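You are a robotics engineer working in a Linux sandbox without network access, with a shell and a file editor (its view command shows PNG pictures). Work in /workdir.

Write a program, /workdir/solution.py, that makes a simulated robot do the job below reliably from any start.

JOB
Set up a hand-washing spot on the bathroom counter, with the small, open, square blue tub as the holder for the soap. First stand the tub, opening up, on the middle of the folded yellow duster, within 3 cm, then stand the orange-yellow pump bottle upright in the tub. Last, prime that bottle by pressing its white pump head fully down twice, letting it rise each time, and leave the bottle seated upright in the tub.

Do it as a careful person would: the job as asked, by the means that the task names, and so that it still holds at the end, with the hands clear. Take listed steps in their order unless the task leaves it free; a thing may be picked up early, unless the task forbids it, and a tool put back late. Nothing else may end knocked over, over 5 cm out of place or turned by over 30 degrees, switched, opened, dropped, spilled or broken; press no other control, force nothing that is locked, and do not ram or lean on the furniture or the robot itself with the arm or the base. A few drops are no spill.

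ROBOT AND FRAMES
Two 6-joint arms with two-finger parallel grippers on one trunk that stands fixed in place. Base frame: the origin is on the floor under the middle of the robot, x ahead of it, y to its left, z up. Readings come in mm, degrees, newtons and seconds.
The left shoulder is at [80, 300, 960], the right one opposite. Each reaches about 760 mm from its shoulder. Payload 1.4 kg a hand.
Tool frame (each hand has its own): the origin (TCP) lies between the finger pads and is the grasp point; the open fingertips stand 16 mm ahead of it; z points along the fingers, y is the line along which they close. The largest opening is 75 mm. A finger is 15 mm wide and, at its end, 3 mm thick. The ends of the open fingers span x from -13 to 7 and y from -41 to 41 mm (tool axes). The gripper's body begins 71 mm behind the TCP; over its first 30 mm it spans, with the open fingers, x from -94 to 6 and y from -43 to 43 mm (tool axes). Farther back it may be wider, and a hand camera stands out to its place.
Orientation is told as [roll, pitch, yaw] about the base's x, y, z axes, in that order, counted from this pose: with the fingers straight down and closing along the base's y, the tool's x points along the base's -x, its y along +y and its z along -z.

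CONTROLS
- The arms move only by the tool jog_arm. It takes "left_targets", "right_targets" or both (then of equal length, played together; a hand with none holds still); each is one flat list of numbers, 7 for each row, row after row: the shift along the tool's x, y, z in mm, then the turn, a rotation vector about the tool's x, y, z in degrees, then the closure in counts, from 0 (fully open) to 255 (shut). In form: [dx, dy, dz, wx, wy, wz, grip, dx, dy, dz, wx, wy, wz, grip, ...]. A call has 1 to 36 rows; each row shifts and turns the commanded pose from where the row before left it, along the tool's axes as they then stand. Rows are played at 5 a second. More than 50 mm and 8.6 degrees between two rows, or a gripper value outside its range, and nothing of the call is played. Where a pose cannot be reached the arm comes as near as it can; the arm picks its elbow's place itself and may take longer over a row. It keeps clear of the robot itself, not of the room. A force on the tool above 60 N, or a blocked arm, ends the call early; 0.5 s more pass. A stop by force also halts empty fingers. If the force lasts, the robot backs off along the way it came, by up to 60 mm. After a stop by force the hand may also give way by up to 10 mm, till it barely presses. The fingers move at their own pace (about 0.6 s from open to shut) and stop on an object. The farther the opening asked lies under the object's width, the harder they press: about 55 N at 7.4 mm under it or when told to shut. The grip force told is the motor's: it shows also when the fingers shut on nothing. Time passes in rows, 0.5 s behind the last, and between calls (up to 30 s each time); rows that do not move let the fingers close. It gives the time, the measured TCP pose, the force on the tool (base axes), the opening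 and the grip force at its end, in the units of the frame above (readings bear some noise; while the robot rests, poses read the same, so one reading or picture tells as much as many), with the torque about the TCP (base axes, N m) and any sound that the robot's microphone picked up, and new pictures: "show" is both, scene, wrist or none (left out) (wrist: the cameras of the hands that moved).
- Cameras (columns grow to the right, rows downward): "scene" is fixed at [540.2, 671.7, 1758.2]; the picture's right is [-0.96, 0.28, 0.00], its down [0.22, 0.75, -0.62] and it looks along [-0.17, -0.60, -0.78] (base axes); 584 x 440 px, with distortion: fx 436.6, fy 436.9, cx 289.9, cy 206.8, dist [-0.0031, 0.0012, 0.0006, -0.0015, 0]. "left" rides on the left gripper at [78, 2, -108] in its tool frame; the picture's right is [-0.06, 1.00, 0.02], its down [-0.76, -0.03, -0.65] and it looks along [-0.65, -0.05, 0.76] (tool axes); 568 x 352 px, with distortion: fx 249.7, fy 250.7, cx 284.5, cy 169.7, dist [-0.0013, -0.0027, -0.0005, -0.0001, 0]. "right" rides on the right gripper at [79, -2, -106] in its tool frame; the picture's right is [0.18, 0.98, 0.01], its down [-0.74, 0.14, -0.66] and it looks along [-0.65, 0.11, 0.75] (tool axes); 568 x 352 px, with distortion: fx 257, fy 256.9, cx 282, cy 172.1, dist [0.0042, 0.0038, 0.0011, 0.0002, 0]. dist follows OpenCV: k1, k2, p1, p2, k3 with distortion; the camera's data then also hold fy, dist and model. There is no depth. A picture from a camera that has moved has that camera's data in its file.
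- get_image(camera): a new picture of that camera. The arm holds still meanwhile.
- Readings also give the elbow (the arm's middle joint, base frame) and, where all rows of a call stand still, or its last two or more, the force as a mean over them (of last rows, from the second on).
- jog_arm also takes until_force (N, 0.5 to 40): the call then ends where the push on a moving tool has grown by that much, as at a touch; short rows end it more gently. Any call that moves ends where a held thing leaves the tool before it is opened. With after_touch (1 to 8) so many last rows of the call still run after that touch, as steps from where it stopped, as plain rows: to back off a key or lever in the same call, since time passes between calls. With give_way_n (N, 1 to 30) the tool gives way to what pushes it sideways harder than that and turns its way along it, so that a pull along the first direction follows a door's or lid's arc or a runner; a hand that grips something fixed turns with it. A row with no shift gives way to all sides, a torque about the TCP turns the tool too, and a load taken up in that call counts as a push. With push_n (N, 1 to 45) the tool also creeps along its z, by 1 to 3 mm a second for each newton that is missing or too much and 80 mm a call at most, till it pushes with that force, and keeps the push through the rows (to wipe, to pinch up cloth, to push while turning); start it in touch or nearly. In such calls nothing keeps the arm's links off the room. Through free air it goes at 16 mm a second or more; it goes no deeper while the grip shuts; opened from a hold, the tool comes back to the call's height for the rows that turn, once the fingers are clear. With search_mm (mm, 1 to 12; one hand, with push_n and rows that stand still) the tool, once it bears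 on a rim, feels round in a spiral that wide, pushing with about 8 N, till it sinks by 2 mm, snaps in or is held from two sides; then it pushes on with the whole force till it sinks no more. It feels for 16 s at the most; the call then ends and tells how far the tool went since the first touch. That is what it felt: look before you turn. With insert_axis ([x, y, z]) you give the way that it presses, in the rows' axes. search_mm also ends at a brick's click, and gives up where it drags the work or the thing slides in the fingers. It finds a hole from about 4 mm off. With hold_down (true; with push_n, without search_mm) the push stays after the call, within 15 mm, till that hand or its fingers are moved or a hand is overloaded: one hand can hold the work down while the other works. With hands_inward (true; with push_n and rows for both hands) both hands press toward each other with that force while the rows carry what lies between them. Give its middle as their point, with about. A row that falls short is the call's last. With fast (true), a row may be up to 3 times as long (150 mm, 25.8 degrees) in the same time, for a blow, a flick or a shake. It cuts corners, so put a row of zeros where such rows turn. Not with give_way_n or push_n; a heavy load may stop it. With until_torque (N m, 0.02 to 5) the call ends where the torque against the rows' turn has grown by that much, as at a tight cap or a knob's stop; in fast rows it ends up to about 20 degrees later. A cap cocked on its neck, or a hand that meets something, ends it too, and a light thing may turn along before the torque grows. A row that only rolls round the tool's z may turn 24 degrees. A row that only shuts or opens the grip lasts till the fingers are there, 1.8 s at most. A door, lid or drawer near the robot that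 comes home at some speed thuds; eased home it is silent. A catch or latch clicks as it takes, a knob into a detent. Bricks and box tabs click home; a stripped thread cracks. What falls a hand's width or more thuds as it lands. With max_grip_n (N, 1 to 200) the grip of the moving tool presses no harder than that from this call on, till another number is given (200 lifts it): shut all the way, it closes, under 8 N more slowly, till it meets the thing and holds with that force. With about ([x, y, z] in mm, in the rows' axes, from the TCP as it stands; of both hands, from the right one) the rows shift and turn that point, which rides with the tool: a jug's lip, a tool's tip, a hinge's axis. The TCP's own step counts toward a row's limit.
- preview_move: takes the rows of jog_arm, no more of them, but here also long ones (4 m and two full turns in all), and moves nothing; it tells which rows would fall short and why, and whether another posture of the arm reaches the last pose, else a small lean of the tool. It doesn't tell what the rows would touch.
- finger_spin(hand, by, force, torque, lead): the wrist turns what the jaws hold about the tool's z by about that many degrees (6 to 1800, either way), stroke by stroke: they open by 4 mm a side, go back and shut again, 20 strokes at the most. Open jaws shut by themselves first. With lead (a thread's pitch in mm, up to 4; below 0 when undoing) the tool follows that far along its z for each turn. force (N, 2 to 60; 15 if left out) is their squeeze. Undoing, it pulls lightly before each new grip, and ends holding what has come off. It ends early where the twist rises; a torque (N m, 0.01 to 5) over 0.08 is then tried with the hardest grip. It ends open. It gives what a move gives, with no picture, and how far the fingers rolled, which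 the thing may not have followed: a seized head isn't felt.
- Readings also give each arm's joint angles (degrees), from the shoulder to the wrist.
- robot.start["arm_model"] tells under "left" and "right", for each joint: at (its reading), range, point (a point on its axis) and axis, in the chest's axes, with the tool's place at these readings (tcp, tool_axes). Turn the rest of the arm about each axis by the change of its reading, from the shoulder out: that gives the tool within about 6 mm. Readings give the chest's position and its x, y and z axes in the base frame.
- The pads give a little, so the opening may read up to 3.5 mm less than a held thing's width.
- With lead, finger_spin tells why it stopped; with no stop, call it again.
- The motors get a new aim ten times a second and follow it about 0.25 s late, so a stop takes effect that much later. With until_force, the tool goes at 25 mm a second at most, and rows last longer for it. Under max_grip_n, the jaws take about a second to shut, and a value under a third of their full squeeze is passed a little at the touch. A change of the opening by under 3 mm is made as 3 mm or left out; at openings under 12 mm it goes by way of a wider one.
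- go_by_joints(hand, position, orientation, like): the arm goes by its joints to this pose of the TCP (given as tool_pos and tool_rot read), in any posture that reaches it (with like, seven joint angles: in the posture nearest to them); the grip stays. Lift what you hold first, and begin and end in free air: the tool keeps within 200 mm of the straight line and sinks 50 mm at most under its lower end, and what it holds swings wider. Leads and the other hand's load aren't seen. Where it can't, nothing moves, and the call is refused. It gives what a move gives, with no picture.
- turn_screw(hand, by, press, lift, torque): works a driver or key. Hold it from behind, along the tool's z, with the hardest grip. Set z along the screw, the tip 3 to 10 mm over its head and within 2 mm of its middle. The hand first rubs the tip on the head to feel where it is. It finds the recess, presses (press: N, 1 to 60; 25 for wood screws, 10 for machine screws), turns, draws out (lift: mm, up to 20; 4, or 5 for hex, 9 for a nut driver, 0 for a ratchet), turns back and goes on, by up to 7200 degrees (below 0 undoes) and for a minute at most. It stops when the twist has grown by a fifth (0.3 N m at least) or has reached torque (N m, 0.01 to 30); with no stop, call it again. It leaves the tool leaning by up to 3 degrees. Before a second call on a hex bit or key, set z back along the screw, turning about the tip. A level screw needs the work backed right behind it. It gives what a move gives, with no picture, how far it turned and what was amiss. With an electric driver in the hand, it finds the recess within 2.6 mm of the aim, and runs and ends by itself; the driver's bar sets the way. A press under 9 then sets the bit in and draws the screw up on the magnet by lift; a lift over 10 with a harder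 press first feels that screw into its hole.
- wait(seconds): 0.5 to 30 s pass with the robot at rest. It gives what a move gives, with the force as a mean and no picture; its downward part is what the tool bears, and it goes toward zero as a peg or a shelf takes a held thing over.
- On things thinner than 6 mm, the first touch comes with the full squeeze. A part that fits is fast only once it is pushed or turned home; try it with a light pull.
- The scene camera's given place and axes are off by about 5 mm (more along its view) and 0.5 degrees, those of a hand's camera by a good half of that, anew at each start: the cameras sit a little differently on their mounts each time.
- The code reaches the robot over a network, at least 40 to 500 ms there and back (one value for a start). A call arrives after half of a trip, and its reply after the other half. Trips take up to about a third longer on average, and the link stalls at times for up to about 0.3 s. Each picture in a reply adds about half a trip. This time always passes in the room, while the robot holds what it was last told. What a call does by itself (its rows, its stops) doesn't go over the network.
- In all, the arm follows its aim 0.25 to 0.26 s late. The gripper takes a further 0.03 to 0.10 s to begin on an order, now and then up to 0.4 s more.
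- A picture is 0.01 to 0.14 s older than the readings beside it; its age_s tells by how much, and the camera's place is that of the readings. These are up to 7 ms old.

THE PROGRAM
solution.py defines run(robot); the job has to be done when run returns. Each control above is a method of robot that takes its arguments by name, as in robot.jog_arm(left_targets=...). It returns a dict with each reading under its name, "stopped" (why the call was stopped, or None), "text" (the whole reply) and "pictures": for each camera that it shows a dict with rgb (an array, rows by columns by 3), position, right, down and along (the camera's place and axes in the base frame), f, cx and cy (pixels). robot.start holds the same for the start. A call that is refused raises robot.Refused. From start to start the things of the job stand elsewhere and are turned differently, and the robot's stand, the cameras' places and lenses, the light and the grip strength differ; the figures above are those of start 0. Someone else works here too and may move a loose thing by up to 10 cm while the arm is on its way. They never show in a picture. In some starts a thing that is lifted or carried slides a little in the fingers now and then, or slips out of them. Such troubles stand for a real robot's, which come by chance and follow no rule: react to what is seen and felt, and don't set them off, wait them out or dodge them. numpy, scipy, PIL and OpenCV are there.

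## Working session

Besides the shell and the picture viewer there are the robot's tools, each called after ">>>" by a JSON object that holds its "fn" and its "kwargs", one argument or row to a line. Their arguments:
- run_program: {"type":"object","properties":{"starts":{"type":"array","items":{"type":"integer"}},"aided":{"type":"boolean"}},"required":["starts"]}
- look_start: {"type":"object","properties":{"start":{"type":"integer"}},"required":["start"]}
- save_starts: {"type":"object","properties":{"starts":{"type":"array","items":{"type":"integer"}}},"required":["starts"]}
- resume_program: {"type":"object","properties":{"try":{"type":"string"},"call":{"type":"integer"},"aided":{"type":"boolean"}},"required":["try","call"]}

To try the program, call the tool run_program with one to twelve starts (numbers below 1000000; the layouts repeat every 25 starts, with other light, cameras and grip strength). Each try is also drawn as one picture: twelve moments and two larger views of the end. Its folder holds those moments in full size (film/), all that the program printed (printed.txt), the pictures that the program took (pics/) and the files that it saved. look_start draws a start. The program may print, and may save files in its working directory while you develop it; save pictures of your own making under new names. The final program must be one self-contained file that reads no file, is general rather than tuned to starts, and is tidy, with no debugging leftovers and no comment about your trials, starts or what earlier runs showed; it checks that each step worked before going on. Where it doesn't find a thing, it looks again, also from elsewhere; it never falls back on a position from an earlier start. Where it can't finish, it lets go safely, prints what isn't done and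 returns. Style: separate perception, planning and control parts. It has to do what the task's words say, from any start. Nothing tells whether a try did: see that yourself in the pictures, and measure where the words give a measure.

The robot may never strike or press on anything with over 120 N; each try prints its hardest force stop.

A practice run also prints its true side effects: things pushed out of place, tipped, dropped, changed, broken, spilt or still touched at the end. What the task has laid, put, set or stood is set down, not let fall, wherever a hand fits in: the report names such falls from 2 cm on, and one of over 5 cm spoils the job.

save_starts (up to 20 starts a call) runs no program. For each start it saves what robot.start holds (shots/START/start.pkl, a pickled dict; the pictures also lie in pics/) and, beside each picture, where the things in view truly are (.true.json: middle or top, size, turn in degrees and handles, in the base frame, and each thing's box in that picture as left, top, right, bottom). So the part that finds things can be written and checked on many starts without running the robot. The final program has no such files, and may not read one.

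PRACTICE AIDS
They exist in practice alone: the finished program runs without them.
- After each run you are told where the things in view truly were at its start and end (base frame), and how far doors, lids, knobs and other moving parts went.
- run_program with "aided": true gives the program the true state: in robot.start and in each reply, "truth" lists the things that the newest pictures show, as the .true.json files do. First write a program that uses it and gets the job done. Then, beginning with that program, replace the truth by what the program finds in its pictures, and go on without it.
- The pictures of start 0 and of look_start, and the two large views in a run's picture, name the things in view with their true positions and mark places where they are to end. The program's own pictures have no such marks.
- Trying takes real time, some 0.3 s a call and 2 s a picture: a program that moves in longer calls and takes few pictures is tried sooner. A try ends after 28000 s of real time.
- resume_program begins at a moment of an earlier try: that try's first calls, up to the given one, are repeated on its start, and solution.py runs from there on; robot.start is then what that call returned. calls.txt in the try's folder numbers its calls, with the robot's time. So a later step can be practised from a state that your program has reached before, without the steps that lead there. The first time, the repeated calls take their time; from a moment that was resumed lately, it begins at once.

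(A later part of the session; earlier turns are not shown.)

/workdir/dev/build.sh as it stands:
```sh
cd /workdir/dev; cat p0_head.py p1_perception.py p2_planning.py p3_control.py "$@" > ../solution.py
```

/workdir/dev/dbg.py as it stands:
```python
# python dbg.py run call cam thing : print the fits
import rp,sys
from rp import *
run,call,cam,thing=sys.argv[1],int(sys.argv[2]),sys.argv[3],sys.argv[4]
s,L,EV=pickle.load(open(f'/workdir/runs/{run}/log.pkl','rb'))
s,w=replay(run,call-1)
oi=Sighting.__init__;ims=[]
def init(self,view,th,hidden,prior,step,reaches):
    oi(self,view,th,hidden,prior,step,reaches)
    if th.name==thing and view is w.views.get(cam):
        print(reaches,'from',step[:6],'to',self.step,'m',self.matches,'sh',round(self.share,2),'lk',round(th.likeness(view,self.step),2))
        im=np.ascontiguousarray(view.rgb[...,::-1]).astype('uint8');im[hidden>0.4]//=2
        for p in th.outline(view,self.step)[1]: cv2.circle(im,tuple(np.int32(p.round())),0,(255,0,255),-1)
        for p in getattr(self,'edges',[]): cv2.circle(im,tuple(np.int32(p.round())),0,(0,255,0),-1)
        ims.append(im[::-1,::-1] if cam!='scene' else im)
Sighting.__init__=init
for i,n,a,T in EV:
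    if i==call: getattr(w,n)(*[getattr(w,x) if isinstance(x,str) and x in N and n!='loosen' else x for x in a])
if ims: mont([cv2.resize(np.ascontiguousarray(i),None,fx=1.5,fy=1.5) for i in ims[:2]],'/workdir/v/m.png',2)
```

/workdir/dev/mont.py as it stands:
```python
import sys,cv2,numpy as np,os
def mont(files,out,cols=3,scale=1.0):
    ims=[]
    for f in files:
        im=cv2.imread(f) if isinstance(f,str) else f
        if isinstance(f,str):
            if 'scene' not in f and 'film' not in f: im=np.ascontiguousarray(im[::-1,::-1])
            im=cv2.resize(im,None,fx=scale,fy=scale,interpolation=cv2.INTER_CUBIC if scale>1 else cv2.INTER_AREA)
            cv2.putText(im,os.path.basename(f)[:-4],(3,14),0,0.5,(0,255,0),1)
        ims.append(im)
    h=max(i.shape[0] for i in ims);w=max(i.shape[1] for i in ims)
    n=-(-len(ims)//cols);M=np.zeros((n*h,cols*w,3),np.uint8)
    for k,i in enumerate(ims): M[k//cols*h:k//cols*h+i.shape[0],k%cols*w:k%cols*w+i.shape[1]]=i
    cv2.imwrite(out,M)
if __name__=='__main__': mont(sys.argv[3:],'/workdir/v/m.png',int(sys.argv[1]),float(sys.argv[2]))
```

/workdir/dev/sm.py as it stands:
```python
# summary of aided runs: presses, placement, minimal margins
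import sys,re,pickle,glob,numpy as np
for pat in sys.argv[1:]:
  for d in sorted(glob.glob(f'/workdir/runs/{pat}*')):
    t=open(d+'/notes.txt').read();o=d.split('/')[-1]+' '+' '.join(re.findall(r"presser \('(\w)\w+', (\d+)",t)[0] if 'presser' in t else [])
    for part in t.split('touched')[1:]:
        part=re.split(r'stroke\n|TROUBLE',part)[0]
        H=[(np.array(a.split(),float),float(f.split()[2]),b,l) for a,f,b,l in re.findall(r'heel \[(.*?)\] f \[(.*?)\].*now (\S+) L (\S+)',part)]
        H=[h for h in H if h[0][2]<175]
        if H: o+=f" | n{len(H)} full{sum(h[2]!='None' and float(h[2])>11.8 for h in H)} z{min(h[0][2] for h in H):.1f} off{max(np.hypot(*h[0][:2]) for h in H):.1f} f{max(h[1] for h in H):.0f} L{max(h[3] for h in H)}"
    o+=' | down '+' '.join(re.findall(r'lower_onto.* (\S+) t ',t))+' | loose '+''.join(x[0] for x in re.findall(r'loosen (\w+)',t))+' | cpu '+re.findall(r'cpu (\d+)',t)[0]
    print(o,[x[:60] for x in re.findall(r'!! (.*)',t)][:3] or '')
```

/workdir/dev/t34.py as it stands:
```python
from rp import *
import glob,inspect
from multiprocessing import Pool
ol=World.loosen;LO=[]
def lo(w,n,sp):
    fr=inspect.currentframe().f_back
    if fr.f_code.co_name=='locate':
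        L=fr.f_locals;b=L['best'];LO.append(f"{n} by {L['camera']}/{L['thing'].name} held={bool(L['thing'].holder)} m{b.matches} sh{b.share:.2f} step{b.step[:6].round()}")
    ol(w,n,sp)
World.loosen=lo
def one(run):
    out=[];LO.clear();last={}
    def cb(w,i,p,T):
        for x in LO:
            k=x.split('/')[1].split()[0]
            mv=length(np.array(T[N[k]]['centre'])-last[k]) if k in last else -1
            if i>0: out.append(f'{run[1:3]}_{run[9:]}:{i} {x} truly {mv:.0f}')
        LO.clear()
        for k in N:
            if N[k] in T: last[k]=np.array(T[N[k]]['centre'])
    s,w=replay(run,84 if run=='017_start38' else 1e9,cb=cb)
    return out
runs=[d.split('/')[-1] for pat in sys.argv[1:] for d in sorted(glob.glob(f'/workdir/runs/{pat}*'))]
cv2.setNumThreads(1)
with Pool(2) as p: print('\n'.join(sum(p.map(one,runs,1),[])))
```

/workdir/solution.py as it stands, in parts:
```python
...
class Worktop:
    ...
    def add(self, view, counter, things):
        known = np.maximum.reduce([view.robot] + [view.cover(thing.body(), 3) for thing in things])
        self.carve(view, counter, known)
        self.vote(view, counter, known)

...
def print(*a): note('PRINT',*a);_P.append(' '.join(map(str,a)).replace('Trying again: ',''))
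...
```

>>> {"fn": "run_program", "kwargs": {
  "starts": [104,105,106,107,108,109,110,111,112,113,114],
  "aided": true
}}

```text
start 104: the program ran to its end; ended at 148 s after 150 calls; force stops 0; side effects: none; picture: runs/026_start104/film.png
truly, at the start (base frame, mm): detergent cup middle [506.0, -136.0, 908.0], turned -7.0 degrees; folded duster middle [495.0, 153.0, 891.0]; hand wash pump bottle middle [490.0, -37.0, 949.0], turned 57.0 degrees; washer cup top [506.0, -136.0, 885.0], turned -7.0 degrees; hand wash pump bottle pump middle [494.0, -40.0, 1045.0], slid to -0.0 (shut 0.0, open 12.0); spectacles middle [670.0, 245.0, 902.0], turned -92.0 degrees; rinsing cup middle [664.0, -173.0, 919.0], turned -2.0 degrees; dental retainer middle [686.0, 390.0, 886.0], turned -2.0 degrees; tablet middle [640.0, -71.0, 887.0], turned -69.0 degrees; counter top right drawer middle [592.0, -553.0, 712.0], slid to 0.0 (shut 0.0, open 391.0); tablet middle [635.0, -46.0, 887.0], turned 39.0 degrees; pill dish middle [643.0, -56.0, 886.0], turned 39.0 degrees; silver bangle middle [679.0, 99.0, 885.0], turned -2.0 degrees; tablet middle [657.0, -54.0, 887.0], turned 147.0 degrees; ultrasonic cleaner start button middle [725.0, 197.0, 928.0], slid to -0.0 (shut 0.0, open 3.0)
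truly, at the end (base frame, mm): detergent cup middle [502.0, 155.0, 921.0], turned 34.0 degrees; folded duster middle [495.0, 153.0, 889.0]; hand wash pump bottle middle [501.0, 157.0, 965.0], turned 78.0 degrees; washer cup top [502.0, 155.0, 897.0], turned 34.0 degrees; hand wash pump bottle pump middle [507.0, 156.0, 1061.0], slid to -0.0 (shut 0.0, open 12.0)
truly, parts that move: hand wash pump bottle pump slides from 0 (shut) to 12 (open) mm: -0 at the start, -0 to 12 on the way, -0 at the end; counter top right drawer slides from 0 (shut) to 391 (open) mm: 0 at the start, 0 to 0 on the way, 0 at the end; ultrasonic cleaner start button slides from 0 (shut) to 3 (open) mm: -0 at the start, -0 to -0 on the way, -0 at the end; facial steamer switch slides from 0 (shut) to 12 (open) mm: 0 at the start, 0 to 0 on the way, 0 at the end; hair dryer switch slides from 0 (shut) to 18 (open) mm: 0 at the start, 0 to 0 on the way, 0 at the end; ultrasonic cleaner lid turns from 0 (shut) to 98 (open) degrees: -0 at the start, -0 to -0 on the way, -0 at the end
Done. x1

start 105: the program ran to its end; ended at 163 s after 154 calls; force stops 0; side effects: none; picture: runs/026_start105/film.png
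truly, at the start (base frame, mm): detergent cup middle [473.0, -182.0, 906.0], turned -43.0 degrees; folded duster middle [439.0, 273.0, 888.0]; hand wash pump bottle middle [507.0, 22.0, 946.0], turned -126.0 degrees; washer cup top [473.0, -182.0, 882.0], turned -43.0 degrees; hand wash pump bottle pump middle [502.0, 25.0, 1042.0], slid to -0.0 (shut 0.0, open 12.0); silver bangle middle [604.0, 144.0, 882.0], turned -46.0 degrees; spectacles middle [633.0, 284.0, 899.0], turned -91.0 degrees; tablet middle [598.0, 34.0, 884.0], turned -119.0 degrees; tablet middle [615.0, 54.0, 884.0], turned -11.0 degrees; pill dish middle [612.0, 41.0, 884.0], turned -11.0 degrees; tablet middle [622.0, 31.0, 884.0], turned 97.0 degrees; dental retainer middle [642.0, 447.0, 883.0], turned 1.0 degrees; ultrasonic cleaner start button middle [693.0, 257.0, 925.0], slid to -0.0 (shut 0.0, open 3.0); counter top right drawer middle [605.0, -500.0, 709.0], slid to 0.0 (shut 0.0, open 391.0); rinsing cup middle [682.0, -96.0, 916.0], turned -41.0 degrees; counter left door middle [405.0, 276.0, 466.0], turned to 0.0 degrees (shut 0.0, open 105.0)
truly, at the end (base frame, mm): detergent cup middle [440.0, 276.0, 918.0], turned -3.0 degrees; folded duster middle [438.0, 273.0, 886.0]; hand wash pump bottle middle [444.0, 272.0, 962.0], turned -108.0 degrees; washer cup top [440.0, 276.0, 894.0], turned -3.0 degrees; hand wash pump bottle pump middle [440.0, 273.0, 1058.0], slid to -0.0 (shut 0.0, open 12.0); spectacles middle [633.0, 284.0, 899.0], turned -91.0 degrees; dental retainer middle [642.0, 447.0, 883.0], turned 1.0 degrees; silver bangle middle [604.0, 144.0, 882.0], turned -46.0 degrees
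truly, parts that move: hand wash pump bottle pump slides from 0 (shut) to 12 (open) mm: -0 at the start, -0 to 12 on the way, -0 at the end; ultrasonic cleaner start button slides from 0 (shut) to 3 (open) mm: -0 at the start, -0 to -0 on the way, -0 at the end; counter top right drawer slides from 0 (shut) to 391 (open) mm: 0 at the start, 0 to 0 on the way, 0 at the end; counter left door turns from 0 (shut) to 105 (open) degrees: 0 at the start, 0 to 0 on the way, 0 at the end; facial steamer switch slides from 0 (shut) to 12 (open) mm: 0 at the start, 0 to 0 on the way, 0 at the end; hair dryer switch slides from 0 (shut) to 18 (open) mm: 0 at the start, 0 to 0 on the way, 0 at the end; ultrasonic cleaner lid turns from 0 (shut) to 98 (open) degrees: -0 at the start, -0 to -0 on the way, -0 at the end; ultraviolet steriliser start button slides from 0 (shut) to 3 (open) mm: -0 at the start, -0 to -0 on the way, -0 at the end
Done. x1

start 106: the program ran to its end; ended at 182 s after 157 calls; force stops 0; side effects: none; picture: runs/026_start106/film.png
truly, at the start (base frame, mm): detergent cup middle [471.0, -132.0, 913.0], turned -97.0 degrees; folded duster middle [459.0, 220.0, 895.0]; hand wash pump bottle middle [583.0, 35.0, 953.0], turned 158.0 degrees; washer cup top [471.0, -132.0, 889.0], turned -97.0 degrees; hand wash pump bottle pump middle [585.0, 40.0, 1049.0], slid to -0.0 (shut 0.0, open 12.0); spectacles middle [614.0, 316.0, 906.0], turned -97.0 degrees; rinsing cup middle [638.0, -38.0, 923.0], turned 35.0 degrees; dental retainer middle [634.0, 456.0, 890.0], turned 7.0 degrees; silver bangle middle [663.0, 172.0, 889.0], turned 10.0 degrees; counter top right drawer middle [685.0, -490.0, 716.0], slid to 0.0 (shut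 0.0, open 391.0); ultrasonic cleaner start button middle [702.0, 272.0, 932.0], slid to -0.0 (shut 0.0, open 3.0); pill dish middle [663.0, 80.0, 891.0], turned -27.0 degrees; hair dryer middle [797.0, -249.0, 923.0], turned -83.0 degrees; counter left door middle [414.0, 264.0, 473.0], turned to 0.0 degrees (shut 0.0, open 105.0); toothbrush middle [597.0, 617.0, 894.0], turned -85.0 degrees
truly, at the end (base frame, mm): detergent cup middle [460.0, 222.0, 925.0], turned -103.0 degrees; folded duster middle [459.0, 220.0, 894.0]; hand wash pump bottle middle [462.0, 220.0, 970.0], turned 154.0 degrees; washer cup top [460.0, 222.0, 902.0], turned -103.0 degrees; hand wash pump bottle pump middle [465.0, 225.0, 1065.0], slid to -0.0 (shut 0.0, open 12.0); spectacles middle [614.0, 316.0, 906.0], turned -97.0 degrees; dental retainer middle [634.0, 456.0, 890.0], turned 7.0 degrees; toothbrush middle [597.0, 617.0, 894.0], turned -85.0 degrees
truly, parts that move: hand wash pump bottle pump slides from 0 (shut) to 12 (open) mm: -0 at the start, -0 to 12 on the way, -0 at the end; counter top right drawer slides from 0 (shut) to 391 (open) mm: 0 at the start, 0 to 0 on the way, 0 at the end; ultrasonic cleaner start button slides from 0 (shut) to 3 (open) mm: -0 at the start, -0 to -0 on the way, -0 at the end; counter left door turns from 0 (shut) to 105 (open) degrees: 0 at the start, 0 to 0 on the way, 0 at the end; facial steamer switch slides from 0 (shut) to 12 (open) mm: 0 at the start, 0 to 0 on the way, 0 at the end; counter right door turns from 0 (shut) to 105 (open) degrees: 0 at the start, 0 to 0 on the way, 0 at the end; ultrasonic cleaner lid turns from 0 (shut) to 98 (open) degrees: -0 at the start, -0 to -0 on the way, -0 at the end; ultraviolet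 steriliser start button slides from 0 (shut) to 3 (open) mm: -0 at the start, -0 to -0 on the way, -0 at the end
the tub is not where it was x1 / Done. x1

start 107: the program ran to its end; ended at 141 s after 146 calls; force stops 0; side effects: none; picture: runs/026_start107/film.png
truly, at the start (base frame, mm): detergent cup middle [460.0, -195.0, 906.0], turned 72.0 degrees; folded duster middle [475.0, 95.0, 888.0]; hand wash pump bottle middle [539.0, -107.0, 946.0], turned 146.0 degrees; washer cup top [460.0, -195.0, 882.0], turned 72.0 degrees; hand wash pump bottle pump middle [542.0, -103.0, 1042.0], slid to -0.0 (shut 0.0, open 12.0); spectacles middle [630.0, 187.0, 899.0], turned -63.0 degrees; dental retainer middle [693.0, 314.0, 883.0], turned -4.0 degrees; pill dish middle [634.0, -79.0, 884.0], turned -20.0 degrees; tablet middle [643.0, -90.0, 884.0], turned 88.0 degrees; rinsing cup middle [690.0, -188.0, 916.0], turned -33.0 degrees; tablet middle [638.0, -67.0, 884.0], turned -20.0 degrees; toothbrush middle [682.0, 480.0, 884.0], turned -96.0 degrees
truly, at the end (base frame, mm): detergent cup middle [477.0, 92.0, 918.0], turned 134.0 degrees; folded duster middle [475.0, 94.0, 886.0]; hand wash pump bottle middle [475.0, 95.0, 962.0], turned 168.0 degrees; washer cup top [477.0, 92.0, 894.0], turned 134.0 degrees; hand wash pump bottle pump middle [475.0, 101.0, 1058.0], slid to -0.0 (shut 0.0, open 12.0)
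truly, parts that move: hand wash pump bottle pump slides from 0 (shut) to 12 (open) mm: -0 at the start, -0 to 12 on the way, -0 at the end; facial steamer switch slides from 0 (shut) to 12 (open) mm: 0 at the start, 0 to 0 on the way, 0 at the end; ultrasonic cleaner start button slides from 0 (shut) to 3 (open) mm: -0 at the start, -0 to -0 on the way, -0 at the end; ultrasonic cleaner lid turns from 0 (shut) to 98 (open) degrees: -0 at the start, -0 to -0 on the way, -0 at the end
Done. x1

start 108: the program ran to its end; ended at 172 s after 150 calls; force stops 0; side effects: none; picture: runs/026_start108/film.png
truly, at the start (base frame, mm): detergent cup middle [489.0, -173.0, 912.0], turned -117.0 degrees; folded duster middle [450.0, 245.0, 895.0]; hand wash pump bottle middle [527.0, 37.0, 953.0], turned -131.0 degrees; hand wash pump bottle pump middle [523.0, 41.0, 1049.0], slid to -0.0 (shut 0.0, open 12.0); spectacles middle [630.0, 285.0, 906.0], turned -89.0 degrees; silver bangle middle [619.0, 149.0, 889.0], turned 0.0 degrees; rinsing cup middle [586.0, -90.0, 923.0], turned 24.0 degrees; tablet middle [595.0, 18.0, 891.0], turned -133.0 degrees; dental retainer middle [638.0, 430.0, 890.0], turned 1.0 degrees; tablet middle [616.0, 34.0, 891.0], turned -25.0 degrees; pill dish middle [610.0, 22.0, 890.0], turned -25.0 degrees; ultrasonic cleaner start button middle [688.0, 241.0, 932.0], slid to -0.0 (shut 0.0, open 3.0); tablet middle [618.0, 9.0, 891.0], turned 83.0 degrees; counter top right drawer middle [596.0, -516.0, 716.0], slid to 0.0 (shut 0.0, open 391.0); counter left door middle [400.0, 261.0, 473.0], turned to 0.0 degrees (shut 0.0, open 105.0); hair dryer middle [731.0, -288.0, 923.0], turned -89.0 degrees
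truly, at the end (base frame, mm): detergent cup middle [451.0, 241.0, 925.0], turned -98.0 degrees; folded duster middle [450.0, 245.0, 893.0]; hand wash pump bottle middle [452.0, 239.0, 969.0], turned -120.0 degrees; washer cup top [451.0, 241.0, 901.0], turned -98.0 degrees; hand wash pump bottle pump middle [447.0, 242.0, 1065.0], slid to -0.0 (shut 0.0, open 12.0); spectacles middle [630.0, 285.0, 906.0], turned -89.0 degrees; dental retainer middle [638.0, 430.0, 890.0], turned 1.0 degrees; toothbrush middle [620.0, 594.0, 891.0], turned -91.0 degrees
truly, parts that move: hand wash pump bottle pump slides from 0 (shut) to 12 (open) mm: -0 at the start, -0 to 12 on the way, -0 at the end; ultrasonic cleaner start button slides from 0 (shut) to 3 (open) mm: -0 at the start, -0 to -0 on the way, -0 at the end; counter top right drawer slides from 0 (shut) to 391 (open) mm: 0 at the start, 0 to 0 on the way, 0 at the end; counter left door turns from 0 (shut) to 105 (open) degrees: 0 at the start, 0 to 0 on the way, 0 at the end; facial steamer switch slides from 0 (shut) to 12 (open) mm: 0 at the start, 0 to 0 on the way, 0 at the end; ultrasonic cleaner lid turns from 0 (shut) to 98 (open) degrees: -0 at the start, -0 to -0 on the way, -0 at the end; ultraviolet steriliser start button slides from 0 (shut) to 3 (open) mm: -0 at the start, -0 to -0 on the way, -0 at the end
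Done. x1

start 109: the program ran to its end; ended at 206 s after 185 calls; force stops 0; side effects: none; picture: runs/026_start109/film.png
truly, at the start (base frame, mm): detergent cup middle [550.0, -159.0, 915.0], turned -120.0 degrees; folded duster middle [472.0, 324.0, 897.0]; hand wash pump bottle middle [536.0, 66.0, 955.0], turned -124.0 degrees; washer cup top [550.0, -159.0, 891.0], turned -120.0 degrees; hand wash pump bottle pump middle [531.0, 69.0, 1051.0], slid to -0.0 (shut 0.0, open 12.0); spectacles middle [648.0, 320.0, 908.0], turned -86.0 degrees; silver bangle middle [656.0, 177.0, 891.0], turned 9.0 degrees; tablet middle [608.0, 51.0, 893.0], turned -144.0 degrees; pill dish middle [623.0, 52.0, 893.0], turned -36.0 degrees; tablet middle [631.0, 62.0, 893.0], turned -36.0 degrees; tablet middle [628.0, 38.0, 893.0], turned 72.0 degrees; dental retainer middle [648.0, 466.0, 892.0], turned 4.0 degrees; ultrasonic cleaner start button middle [708.0, 279.0, 934.0], slid to -0.0 (shut 0.0, open 3.0); counter top right drawer middle [655.0, -481.0, 718.0], slid to 0.0 (shut 0.0, open 391.0); counter left door middle [420.0, 284.0, 475.0], turned to 0.0 degrees (shut 0.0, open 105.0)
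truly, at the end (base frame, mm): detergent cup middle [476.0, 323.0, 927.0], turned 2.0 degrees; folded duster middle [472.0, 324.0, 896.0]; hand wash pump bottle middle [475.0, 323.0, 971.0], turned -98.0 degrees; washer cup top [476.0, 323.0, 903.0], turned 2.0 degrees; hand wash pump bottle pump middle [470.0, 324.0, 1067.0], slid to -0.0 (shut 0.0, open 12.0); spectacles middle [648.0, 320.0, 908.0], turned -86.0 degrees; dental retainer middle [648.0, 466.0, 892.0], turned 4.0 degrees
truly, parts that move: hand wash pump bottle pump slides from 0 (shut) to 12 (open) mm: -0 at the start, -0 to 12 on the way, -0 at the end; ultrasonic cleaner start button slides from 0 (shut) to 3 (open) mm: -0 at the start, -0 to -0 on the way, -0 at the end; counter top right drawer slides from 0 (shut) to 391 (open) mm: 0 at the start, 0 to 0 on the way, 0 at the end; counter left door turns from 0 (shut) to 105 (open) degrees: 0 at the start, 0 to 0 on the way, 0 at the end; facial steamer switch slides from 0 (shut) to 12 (open) mm: 0 at the start, 0 to 0 on the way, 0 at the end; hair dryer switch slides from 0 (shut) to 18 (open) mm: 0 at the start, 0 to 0 on the way, 0 at the end; ultrasonic cleaner lid turns from 0 (shut) to 98 (open) degrees: -0 at the start, -0 to -0 on the way, -0 at the end; ultraviolet steriliser start button slides from 0 (shut) to 3 (open) mm: -0 at the start, -0 to -0 on the way, -0 at the end
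Done. x1

start 110: the program ran to its end; ended at 215 s after 176 calls; force stops 0; side effects: none; picture: runs/026_start110/film.png
truly, at the start (base frame, mm): detergent cup middle [499.0, -349.0, 903.0], turned -80.0 degrees; folded duster middle [536.0, 175.0, 885.0]; hand wash pump bottle middle [564.0, -73.0, 944.0], turned -57.0 degrees; washer cup top [499.0, -349.0, 880.0], turned -80.0 degrees; hand wash pump bottle pump middle [560.0, -76.0, 1039.0], slid to -0.0 (shut 0.0, open 12.0); dental retainer middle [693.0, 297.0, 880.0], turned -44.0 degrees; spectacles middle [717.0, 133.0, 896.0], turned -97.0 degrees; counter top right drawer middle [575.0, -656.0, 707.0], slid to 0.0 (shut 0.0, open 391.0); toothbrush middle [746.0, 442.0, 883.0], turned -99.0 degrees; silver bangle middle [669.0, -17.0, 880.0], turned -56.0 degrees; ultrasonic cleaner start button middle [768.0, 81.0, 923.0], slid to -0.0 (shut 0.0, open 3.0)
truly, at the end (base frame, mm): detergent cup middle [531.0, 178.0, 915.0], turned -15.0 degrees; folded duster middle [536.0, 175.0, 884.0]; hand wash pump bottle middle [531.0, 179.0, 960.0], turned -35.0 degrees; washer cup top [531.0, 178.0, 892.0], turned -15.0 degrees; hand wash pump bottle pump middle [528.0, 175.0, 1056.0], slid to -0.0 (shut 0.0, open 12.0)
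truly, parts that move: hand wash pump bottle pump slides from 0 (shut) to 12 (open) mm: -0 at the start, -0 to 12 on the way, -0 at the end; counter top right drawer slides from 0 (shut) to 391 (open) mm: 0 at the start, 0 to 0 on the way, 0 at the end; ultrasonic cleaner start button slides from 0 (shut) to 3 (open) mm: -0 at the start, -0 to -0 on the way, -0 at the end; hair dryer switch slides from 0 (shut) to 18 (open) mm: 0 at the start, 0 to 0 on the way, 0 at the end; facial steamer switch slides from 0 (shut) to 12 (open) mm: 0 at the start, 0 to 0 on the way, 0 at the end; straightener jaw turns from 0 (shut) to 10 (open) degrees: -0 at the start, -0 to -0 on the way, -0 at the end; ultrasonic cleaner lid turns from 0 (shut) to 98 (open) degrees: -0 at the start, -0 to -0 on the way, -0 at the end; ultraviolet steriliser start button slides from 0 (shut) to 3 (open) mm: -0 at the start, -0 to -0 on the way, -0 at the end
Done. x1

start 111: the program ran to its end; ended at 212 s after 197 calls; force stops 0; side effects: none; picture: runs/026_start111/film.png
truly, at the start (base frame, mm): detergent cup middle [481.0, -303.0, 905.0], turned -8.0 degrees; folded duster middle [573.0, 282.0, 888.0]; hand wash pump bottle middle [602.0, 25.0, 946.0], turned -131.0 degrees; hand wash pump bottle pump middle [598.0, 29.0, 1042.0], slid to -0.0 (shut 0.0, open 12.0); spectacles middle [706.0, 207.0, 899.0], turned -97.0 degrees; dental retainer middle [748.0, 357.0, 882.0], turned 0.0 degrees; rinsing cup middle [671.0, -173.0, 915.0], turned 47.0 degrees; silver bangle middle [704.0, 61.0, 882.0], turned -7.0 degrees; ultrasonic cleaner start button middle [757.0, 156.0, 925.0], slid to -0.0 (shut 0.0, open 3.0); tablet middle [643.0, -99.0, 884.0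], turned -62.0 degrees; pill dish middle [644.0, -84.0, 883.0], turned 46.0 degrees; toothbrush middle [733.0, 516.0, 885.0], turned -99.0 degrees; tablet middle [658.0, -81.0, 884.0], turned 154.0 degrees; counter top right drawer middle [569.0, -582.0, 709.0], slid to 0.0 (shut 0.0, open 391.0); ultraviolet steriliser start button middle [805.0, 422.0, 910.0], slid to -0.0 (shut 0.0, open 3.0); toothbrush middle [767.0, 522.0, 885.0], turned -95.0 degrees
truly, at the end (base frame, mm): detergent cup middle [557.0, 282.0, 918.0], turned 88.0 degrees; folded duster middle [573.0, 282.0, 886.0]; hand wash pump bottle middle [556.0, 283.0, 962.0], turned -106.0 degrees; washer cup top [558.0, 282.0, 894.0], turned 88.0 degrees; hand wash pump bottle pump middle [550.0, 285.0, 1058.0], slid to -0.0 (shut 0.0, open 12.0)
truly, parts that move: hand wash pump bottle pump slides from 0 (shut) to 12 (open) mm: -0 at the start, -0 to 12 on the way, -0 at the end; ultrasonic cleaner start button slides from 0 (shut) to 3 (open) mm: -0 at the start, -0 to -0 on the way, -0 at the end; counter top right drawer slides from 0 (shut) to 391 (open) mm: 0 at the start, 0 to 0 on the way, 0 at the end; ultraviolet steriliser start button slides from 0 (shut) to 3 (open) mm: -0 at the start, -0 to -0 on the way, -0 at the end; straightener jaw turns from 0 (shut) to 10 (open) degrees: -0 at the start, -0 to -0 on the way, -0 at the end; facial steamer switch slides from 0 (shut) to 12 (open) mm: 0 at the start, 0 to 0 on the way, 0 at the end; hair dryer switch slides from 0 (shut) to 18 (open) mm: 0 at the start, 0 to 0 on the way, 0 at the end; ultrasonic cleaner lid turns from 0 (shut) to 98 (open) degrees: -0 at the start, -0 to -0 on the way, -0 at the end
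the tub is not where it was x1 / Done. x1

start 112: the program ran to its end; ended at 178 s after 161 calls; force stops 0; side effects: none; picture: runs/026_start112/film.png
truly, at the start (base frame, mm): detergent cup middle [452.0, -262.0, 906.0], turned 176.0 degrees; folded duster middle [472.0, 234.0, 888.0]; hand wash pump bottle middle [553.0, 48.0, 947.0], turned 39.0 degrees; washer cup top [452.0, -262.0, 883.0], turned 176.0 degrees; hand wash pump bottle pump middle [556.0, 44.0, 1042.0], slid to -0.0 (shut 0.0, open 12.0); spectacles middle [635.0, 293.0, 899.0], turned -89.0 degrees; dental retainer middle [678.0, 425.0, 883.0], turned -2.0 degrees; counter top right drawer middle [586.0, -518.0, 710.0], slid to 0.0 (shut 0.0, open 391.0); silver bangle middle [672.0, 134.0, 883.0], turned -2.0 degrees; tablet middle [628.0, 32.0, 884.0], turned 54.0 degrees; ultrasonic cleaner start button middle [718.0, 233.0, 926.0], slid to -0.0 (shut 0.0, open 3.0); pill dish middle [639.0, 25.0, 884.0], turned 54.0 degrees; tablet middle [652.0, 29.0, 884.0], turned 162.0 degrees; counter left door middle [432.0, 268.0, 466.0], turned to 0.0 degrees (shut 0.0, open 105.0); rinsing cup middle [701.0, -102.0, 916.0], turned -50.0 degrees; tablet middle [640.0, 9.0, 884.0], turned -54.0 degrees
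truly, at the end (base frame, mm): detergent cup middle [478.0, 234.0, 918.0], turned -98.0 degrees; folded duster middle [472.0, 235.0, 887.0]; hand wash pump bottle middle [474.0, 233.0, 963.0], turned 55.0 degrees; washer cup top [478.0, 234.0, 895.0], turned -98.0 degrees; hand wash pump bottle pump middle [478.0, 230.0, 1058.0], slid to -0.0 (shut 0.0, open 12.0); spectacles middle [635.0, 293.0, 899.0], turned -89.0 degrees
truly, parts that move: hand wash pump bottle pump slides from 0 (shut) to 12 (open) mm: -0 at the start, -0 to 12 on the way, -0 at the end; counter top right drawer slides from 0 (shut) to 391 (open) mm: 0 at the start, 0 to 0 on the way, 0 at the end; ultrasonic cleaner start button slides from 0 (shut) to 3 (open) mm: -0 at the start, -0 to -0 on the way, -0 at the end; counter left door turns from 0 (shut) to 105 (open) degrees: 0 at the start, 0 to 0 on the way, 0 at the end; straightener jaw turns from 0 (shut) to 10 (open) degrees: -0 at the start, -0 to -0 on the way, -0 at the end; hair dryer switch slides from 0 (shut) to 18 (open) mm: 0 at the start, 0 to 0 on the way, 0 at the end; facial steamer switch slides from 0 (shut) to 12 (open) mm: 0 at the start, 0 to 0 on the way, 0 at the end; ultrasonic cleaner lid turns from 0 (shut) to 98 (open) degrees: -0 at the start, -0 to -0 on the way, -0 at the end
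the tub is not where it was x1 / Done. x1

start 113: the program ran to its end; ended at 147 s after 135 calls; force stops 0; side effects: none; picture: runs/026_start113/film.png
truly, at the start (base frame, mm): detergent cup middle [473.0, -136.0, 911.0], turned -170.0 degrees; folded duster middle [499.0, 179.0, 893.0]; hand wash pump bottle middle [491.0, 33.0, 952.0], turned -134.0 degrees; washer cup top [473.0, -136.0, 888.0], turned -170.0 degrees; hand wash pump bottle pump middle [487.0, 37.0, 1047.0], slid to -0.0 (shut 0.0, open 12.0); spectacles middle [648.0, 271.0, 904.0], turned -82.0 degrees; rinsing cup middle [595.0, -89.0, 921.0], turned 61.0 degrees; dental retainer middle [663.0, 427.0, 888.0], turned 1.0 degrees; ultrasonic cleaner start button middle [712.0, 237.0, 931.0], slid to -0.0 (shut 0.0, open 3.0); silver bangle middle [691.0, 135.0, 888.0], turned 1.0 degrees; counter top right drawer middle [620.0, -519.0, 715.0], slid to 0.0 (shut 0.0, open 391.0); counter left door middle [425.0, 258.0, 471.0], turned to 0.0 degrees (shut 0.0, open 105.0); tablet middle [629.0, 5.0, 890.0], turned -124.0 degrees; tablet middle [647.0, 24.0, 890.0], turned -16.0 degrees; pill dish middle [644.0, 12.0, 889.0], turned -16.0 degrees; toothbrush middle [642.0, 591.0, 892.0], turned -91.0 degrees
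truly, at the end (base frame, mm): detergent cup middle [502.0, 181.0, 924.0], turned 166.0 degrees; folded duster middle [499.0, 179.0, 892.0]; hand wash pump bottle middle [498.0, 185.0, 968.0], turned -124.0 degrees; washer cup top [502.0, 181.0, 900.0], turned 166.0 degrees; hand wash pump bottle pump middle [493.0, 189.0, 1064.0], slid to -0.0 (shut 0.0, open 12.0); spectacles middle [648.0, 271.0, 904.0], turned -82.0 degrees; dental retainer middle [663.0, 427.0, 888.0], turned 1.0 degrees
truly, parts that move: hand wash pump bottle pump slides from 0 (shut) to 12 (open) mm: -0 at the start, -0 to 12 on the way, -0 at the end; ultrasonic cleaner start button slides from 0 (shut) to 3 (open) mm: -0 at the start, -0 to -0 on the way, -0 at the end; counter top right drawer slides from 0 (shut) to 391 (open) mm: 0 at the start, 0 to 0 on the way, 0 at the end; counter left door turns from 0 (shut) to 105 (open) degrees: 0 at the start, 0 to 0 on the way, 0 at the end; facial steamer switch slides from 0 (shut) to 12 (open) mm: 0 at the start, 0 to 0 on the way, 0 at the end; ultrasonic cleaner lid turns from 0 (shut) to 98 (open) degrees: -0 at the start, -0 to -0 on the way, -0 at the end
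Done. x1

start 114: the program ran to its end; ended at 256 s after 189 calls; force stops 0; side effects: none; picture: runs/026_start114/film.png
truly, at the start (base frame, mm): detergent cup middle [546.0, -213.0, 904.0], turned 168.0 degrees; folded duster middle [442.0, 311.0, 886.0]; hand wash pump bottle middle [550.0, 49.0, 944.0], turned -109.0 degrees; washer cup top [546.0, -213.0, 880.0], turned 168.0 degrees; hand wash pump bottle pump middle [545.0, 50.0, 1040.0], slid to -0.0 (shut 0.0, open 12.0); spectacles middle [631.0, 288.0, 897.0], turned -89.0 degrees; dental retainer middle [602.0, 451.0, 881.0], turned 30.0 degrees; rinsing cup middle [578.0, -37.0, 914.0], turned -36.0 degrees; silver bangle middle [649.0, 143.0, 880.0], turned 1.0 degrees; ultrasonic cleaner start button middle [689.0, 244.0, 923.0], slid to -0.0 (shut 0.0, open 3.0); counter top right drawer middle [598.0, -513.0, 707.0], slid to 0.0 (shut 0.0, open 391.0); tablet middle [642.0, 54.0, 882.0], turned 1.0 degrees; pill dish middle [642.0, 41.0, 882.0], turned 1.0 degrees; counter left door middle [401.0, 263.0, 464.0], turned to 0.0 degrees (shut 0.0, open 105.0); toothbrush middle [618.0, 597.0, 884.0], turned -91.0 degrees; tablet middle [654.0, 33.0, 882.0], turned 109.0 degrees
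truly, at the end (base frame, mm): detergent cup middle [446.0, 313.0, 916.0], turned -86.0 degrees; folded duster middle [443.0, 311.0, 885.0]; hand wash pump bottle middle [445.0, 312.0, 961.0], turned -81.0 degrees; washer cup top [446.0, 313.0, 893.0], turned -86.0 degrees; hand wash pump bottle pump middle [440.0, 312.0, 1056.0], slid to -0.0 (shut 0.0, open 12.0); dental retainer middle [602.0, 451.0, 881.0], turned 30.0 degrees; spectacles middle [631.0, 288.0, 897.0], turned -89.0 degrees; toothbrush middle [618.0, 597.0, 884.0], turned -91.0 degrees
truly, parts that move: hand wash pump bottle pump slides from 0 (shut) to 12 (open) mm: -0 at the start, -0 to 12 on the way, -0 at the end; ultrasonic cleaner start button slides from 0 (shut) to 3 (open) mm: -0 at the start, -0 to -0 on the way, -0 at the end; counter top right drawer slides from 0 (shut) to 391 (open) mm: 0 at the start, 0 to 0 on the way, 0 at the end; counter left door turns from 0 (shut) to 105 (open) degrees: 0 at the start, 0 to 0 on the way, 0 at the end; hair dryer switch slides from 0 (shut) to 18 (open) mm: 0 at the start, 0 to 0 on the way, 0 at the end; facial steamer switch slides from 0 (shut) to 12 (open) mm: 0 at the start, 0 to 0 on the way, 0 at the end; straightener jaw turns from 0 (shut) to 10 (open) degrees: -0 at the start, -0 to -0 on the way, -0 at the end; ultrasonic cleaner lid turns from 0 (shut) to 98 (open) degrees: -0 at the start, -0 to -0 on the way, -0 at the end
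Done. x1
```

```bash
cd /workdir/dev && python sm.py 026; sh build.sh; cd /workdir; wc solution.py; awk 'length>110' solution.py | wc -l; awk 'length>120' solution.py | wc -l; python -m pyflakes solution.py 2>&1 | head; python - <<'E'
import re,ast
s=open('/workdir/solution.py').read()
t=ast.parse(s)
names=set()
for n in ast.walk(t):
    if isinstance(n,(ast.FunctionDef,ast.ClassDef)): names.add(n.name)
    if isinstance(n,ast.Name) and isinstance(n.ctx,ast.Store): names.add(n.id)
    if isinstance(n,ast.Attribute) and isinstance(n.ctx,ast.Store): names.add(n.attr)
    if isinstance(n,ast.arg): names.add(n.arg)
print([n for n in names if len(re.findall(r'\b'+n+r'\b',s))<2])
print(re.findall(r'.*(?:open\(|note\(|truth|pickle).*',s))
E
```

```text
026_start104 l 33 | n7 full2 z157.4 off2.7 f33 L2 | n7 full2 z157.5 off1.5 f32 L2 | down -2.0 -2.6 | loose  | cpu 6 
026_start105 l 30 | n9 full2 z158.1 off2.1 f38 L1 | n9 full2 z158.2 off1.7 f39 L0 | down 2.1 -3.5 | loose  | cpu 6 
026_start106 l 30 | n9 full2 z157.6 off2.0 f40 L1 | n9 full2 z157.3 off4.5 f41 L1 | down 1.3 -0.9 | loose t | cpu 8 
026_start107 l 36 | n9 full2 z158.2 off2.4 f37 L1 | n9 full2 z158.4 off4.1 f38 L1 | down 1.4 0.2 | loose  | cpu 6 
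026_start108 l 30 | n9 full2 z157.8 off1.7 f37 L1 | n9 full2 z157.8 off3.5 f40 L1 | down 2.2 -1.4 | loose  | cpu 5 
026_start109 l 30 | n9 full2 z158.6 off4.1 f42 L2 | n9 full2 z157.9 off3.8 f40 L1 | down 3.0 -0.8 -2.3 | loose  | cpu 8 
026_start110 l 36 | n5 full2 z158.9 off1.6 f21 L3 | n5 full3 z158.7 off2.1 f23 L1 | down -0.6 -2.5 -2.4 | loose  | cpu 9 
026_start111 l 39 | n9 full3 z158.9 off1.5 f34 L1 | n9 full3 z158.7 off1.9 f34 L1 | down -0.0 -2.3 -2.1 | loose t | cpu 8 
026_start112 l 30 | n9 full2 z157.8 off3.7 f39 L2 | n9 full2 z158.0 off2.7 f37 L1 | down 1.8 -1.3 | loose trtt | cpu 8 
026_start113 l 30 | n4 full3 z156.7 off3.3 f16 L2 | n4 full3 z157.2 off2.4 f19 L1 | down 2.6 -0.9 | loose  | cpu 5 
026_start114 l 30 | n9 full3 z159.6 off2.2 f37 L1 | n9 full3 z159.0 off2.5 f40 L1 | down -1.3 -7.1 -1.5 | loose t | cpu 8 
 1577  8508 76149 solution.py
11
0
python3.13: No module named pyflakes
['run', '__matmul__', '__call__']
['def in_the_open(hidden, pixels, normals):', '        shoulder = (self.nominal(step, spots)[:, 2] > 102) & in_the_open(view.robot, pixels, normals)', '            good &= in_the_open(hidden, edges, normals) & (plain | (reach <= 5))', '        in_sight = good | (plain & in_the_open(hidden, pixels, normals))']
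```

```bash
cd /workdir/dev && OMP_NUM_THREADS=1 python t34.py 026; OMP_NUM_THREADS=1 python t25.py 026
```

```text
26_106:8 tub by scene/tub held=False m73 sh0.89 step[53. 25. -1.  0. -0. -1.] truly 60
26_111:52 tub by scene/tub held=False m81 sh0.85 step[-27.  89.  -1.  -0.   0.   0.] truly 97
26_112:8 tub by scene/tub held=False m61 sh0.64 step[-17.  60.  -2.   0.   0.   1.] truly 85
26_112:8 right by right/tub held=False m67 sh0.68 step[ 1. 39.  5.  3. -2. -0.] truly 85
26_112:12 tub by scene/tub held=False m64 sh0.64 step[-8. 24. -1.  0.  0. -0.] truly 0
26_112:23 tub by left/tub held=False m101 sh0.94 step[ 3. -5. -2. -1. -0. -1.] truly 0
26_114:58 tub by scene/tub held=True m48 sh0.77 step[  1.  -7. -11.  12.  -9.  -0.] truly 4
t-d        mean 2.30 8@26_112:161 7@26_107:39 6@26_108:150 6@26_114:111 6@26_114:115 6@26_114:119
heldt      mean 2.46 4@26_112:39 4@26_104:32 4@26_108:32 4@26_108:27 4@26_112:33 3@26_107:30
heldtlean  mean 0.59 2@26_104:28 1@26_113:25 1@26_112:33 1@26_107:30 1@26_110:67 1@26_109:63
b-t        mean 1.86 7@26_112:161 6@26_105:71 6@26_108:150 4@26_106:72 4@26_113:135 3@26_112:73
blean      mean 0.38 1@26_105:67 1@26_113:66 1@26_104:63 1@26_113:75 1@26_113:70 1@26_105:71
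abs        mean 6.44 21@26_112:8 16@26_104:5 13@26_108:5 13@26_113:93 13@26_108:17 13@26_108:13
unseen     mean 0.05 1@26_114:96 1@26_114:90 1@26_114:87 1@26_114:83 1@26_107:72 1@26_104:63
hand       mean 9.08 34@26_112:8 27@26_105:13 26@26_105:17 26@26_105:23 24@26_105:8 23@26_105:50
nseen      mean 2.16 3@26_114:80 3@26_114:76 3@26_114:62 3@26_114:62 3@26_114:5 3@26_114:189
{'r': 1, 't': 6}
```

```bash
cd /workdir/dev && python dbg.py 026_start112 8 scene tub; python dbg.py 026_start112 8 right tub; grep -E "^\[(8|12|15|19|23)\].*see" /workdir/runs/026_start112/notes.txt | cut -c1-170; grep -E "^\[(5[0-9]|6[0-9]|7[0-6])\]" /workdir/runs/026_start114/notes.txt | cut -c1-170; python rp.py 026_start112:8sSr,12s 026_start114:58sS
```

```text
(12, 12, 8, 5, 3, 3) from [0. 0. 0. 0. 0. 0.] to [-0.3 -0.2  0.4  0.  -0.   0.1  0.4  0.3 -0.1] m 0 sh 0.0 lk 1.0
(5, 3, 3) from [0. 0. 0. 0. 0. 0.] to [0. 0. 0. 0. 0. 0. 0. 0. 0.] m 0 sh 0.0 lk 1.0
(12, 12, 8, 5, 3, 3) from [-8.5 39.9  0.  -0.  -0.  -0. ] to [-17.   59.1  -1.7   0.    0.1   1.6  -3.1  -5.3   0.2] m 60 sh 0.61 lk 1.0
(12, 12, 8, 5, 3, 3) from [-8.5 39.9  0.  -0.  -0.  30. ] to [-20.2  58.2  -1.3   0.1   0.2   6.4  -2.2  -5.7  -0.3] m 51 sh 0.51 lk 1.0
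(12, 12, 8, 5, 3, 3) from [ -8.5  39.9   0.   -0.   -0.  -30. ] to [-14.6  59.3  -1.3   0.    0.   -0.1  -2.3  -2.7   0.5] m 55 sh 0.59 lk 1.0
(12, 12, 8, 5, 3, 3) from [ 0.3 85.4  0.1 -0.   0.   0. ] to [-16.6  59.6  -1.7   0.    0.1   1.   -3.1  -5.1   0.2] m 61 sh 0.64 lk 1.0
(12, 12, 8, 5, 3, 3) from [ 0.3 85.4  0.1 -0.   0.  30. ] to [-14.4  59.2  -1.2   0.    0.   -0.1  -2.2  -2.5   0.5] m 55 sh 0.59 lk 1.0
(12, 12, 8, 5, 3, 3) from [  0.3  85.4   0.1  -0.    0.  -30. ] to [ -6.5  69.3   0.2  -0.    0.  -29.1   0.2   1.5  -0. ] m 17 sh 0.18 lk 1.0
(30, 20, 12, 8, 5, 3, 3) from [0. 0. 0. 0. 0. 0.] to [-3.8  7.6  6.   1.4  0.2 -1.4 -0.  -0.2  0.3] m 32 sh 0.34 lk 1.0
(5, 3, 3) from [0. 0. 0. 0. 0. 0.] to [-2.5  1.9  4.2  0.9 -0.1 -1.3  0.2  0.3  0.4] m 27 sh 0.29 lk 1.0
(30, 20, 12, 8, 5, 3, 3) from [-17.6  28.9  13.4   1.7   0.4   1.4] to [ 1.  39.1  5.2  2.6 -2.2 -0.2 -0.9  1.6 -0.8] m 62 sh 0.63 lk 1.0
(30, 20, 12, 8, 5, 3, 3) from [-17.6  28.9  13.4   1.7   0.4  31.4] to [ 0.6 38.5  5.4  2.9 -2.  -0.1 -0.9  1.5 -0.8] m 64 sh 0.65 lk 1.0
(30, 20, 12, 8, 5, 3, 3) from [-17.6  28.9  13.4   1.7   0.4 -28.6] to [ 1.  38.8  5.3  2.9 -2.1 -0.4 -0.9  1.5 -0.6] m 67 sh 0.68 lk 1.0
[8]   see z880 | d s   [473 239 890] l0.0 e[1 5 2] L | t rs  [ 436 -201  908] l0.0 e[  5 -21   2] L0 | b rs  [556  47 948] l0.1 e[ 3 -1  1] L0
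[12]   see z881 | d lrs [476 239 890] l0.0 e[4 5 2] L | t lrs [ 434 -177  908] l0.1 e[3 3 2] L0 | b s   [560  48 949] l0.1 e[7 0 2] L0
[15]   see z881 | d s   [475 240 891] l0.1 e[3 6 3] L | t ls  [ 432 -177  909] l0.1 e[1 3 3] L0 | b s   [558  48 949] l0.1 e[5 0 2] L0
[19]   see z881 | d s   [475 240 890] l0.0 e[3 6 2] L | t ls  [ 431 -177  908] l0.1 e[0 3 2] L0 | b s   [558  48 949] l0.1 e[5 0 2] L0
[23]   see z881 | d s   [475 240 890] l0.1 e[3 6 2] L | t l   [ 434 -181  908] l0.1 e[ 3 -1  2] L0 | b s   [558  48 949] l0.2 e[5 0 2] L0
[50]   see z871 | d s   [444 313 881] l0.3 e[ 2  2 -5] L | t ls  [449 -88 899] l0.1 e[ 1  2 -5] L0 | b s   [551  41 939] l0.0 e[ 1 -8 -5] L0
[51]   move l [ 412.  -106.9  914.9] lag [0.3 1.  7.8] f [0.2 0.  2.8] w 33.8  t 74.3
[52]   settle l [ 413.1 -107.6  905.2] lag [1.7 1.3 5.9] f [-4.9  5.5 -0.8] w 33.8  t 75.4
[54]   see z871 | d s   [444 313 881] l0.3 e[ 2  2 -5] L | t ls  [450 -88 898] l0.1 e[ 2  2 -6] L0 | b s   [551  42 939] l0.0 e[ 1 -7 -5] L0
[54]   settle l [ 413.  -107.2  905.2] lag [1.7 1.3 5.9] f [-4.9  5.5 -0.8] w 33.8  t 75.4
[55]   grip l [ 413.3 -107.7  903.9] lag [2.  0.8 4.6] f [ 1.4 -0.8  2.6] w 2.3 2.3 t 78.4
[56]   move l [ 413.8 -107.1  934.2] lag [-0.5  1.8 -7.6] f [-3.1  3.1 -2.5] w 1.8  t 80.6
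[58]   loosen tub
[58]   see z871 | d s   [443 313 880] l0.4 e[ 1  2 -6] L | t ls  [451 -88 900] l1.3 e[ 0  4 -5] L0 | b s   [550  41 939] l0.0 e[ 0 -8 -5] L0
[58] put
[58]   route [[399.0, 83.0, 986.0], [444.0, 272.0, 980.0]]
[59]   move l [441.8 269.8 979.4] lag [-3.8 -1.9 -2.1] f [-0.3 -0.6 -0.4] w 1.8  t 87.0
[62]   see z871 | d lrs [443 309 881] l0.4 e[ 1 -2 -5] L | t lrs [445 310 947] l2.4 e[ 2 -2 -4] L3 | b lrs [550  42 939] l0.0 e[ 0 -7 -5] L0
[71]   lower_onto l [447.6 267.1 945.7] lag [ 7.1  1.5 13.8] f [ 0.5 -0.1  6.4] w 1.8 -7.1 t 99.8
[73]   grip l [447.9 268.1 946.5] lag [0.3 1.  2.8] f [-0.9 -0.8  1.8] w 33.8 33.8 t 102.7
[74]   move l [ 378.5  265.9 1017.2] lag [ 3.9  0.5 -1. ] f [1.7 0.1 1. ] w 33.8  t 105.8
[76]   see z871 | d ls  [443 308 881] l0.5 e[ 0 -3 -4] L | t ls  [448 310 911] l1.3 e[ 2 -3 -7] L1 | b ls  [550  42 939] l0.0 e[ 0 -7 -5] L0
[76] recover
[76] park
026_start112 8 z880 | d s   l0 e[1 5 2] | t rs  l0 e[  5 -21   2] | b rs  l0 e[ 3 -1  1]
026_start112 12 z881 | d lrs l0 e[4 5 2] | t lrs l0 e[3 3 2] | b s   l0 e[7 0 2]
026_start114 58 z871 | d s   l0 e[ 1  2 -6] | t ls  l1 e[ 0  4 -5] | b s   l0 e[ 0 -8 -5]
```

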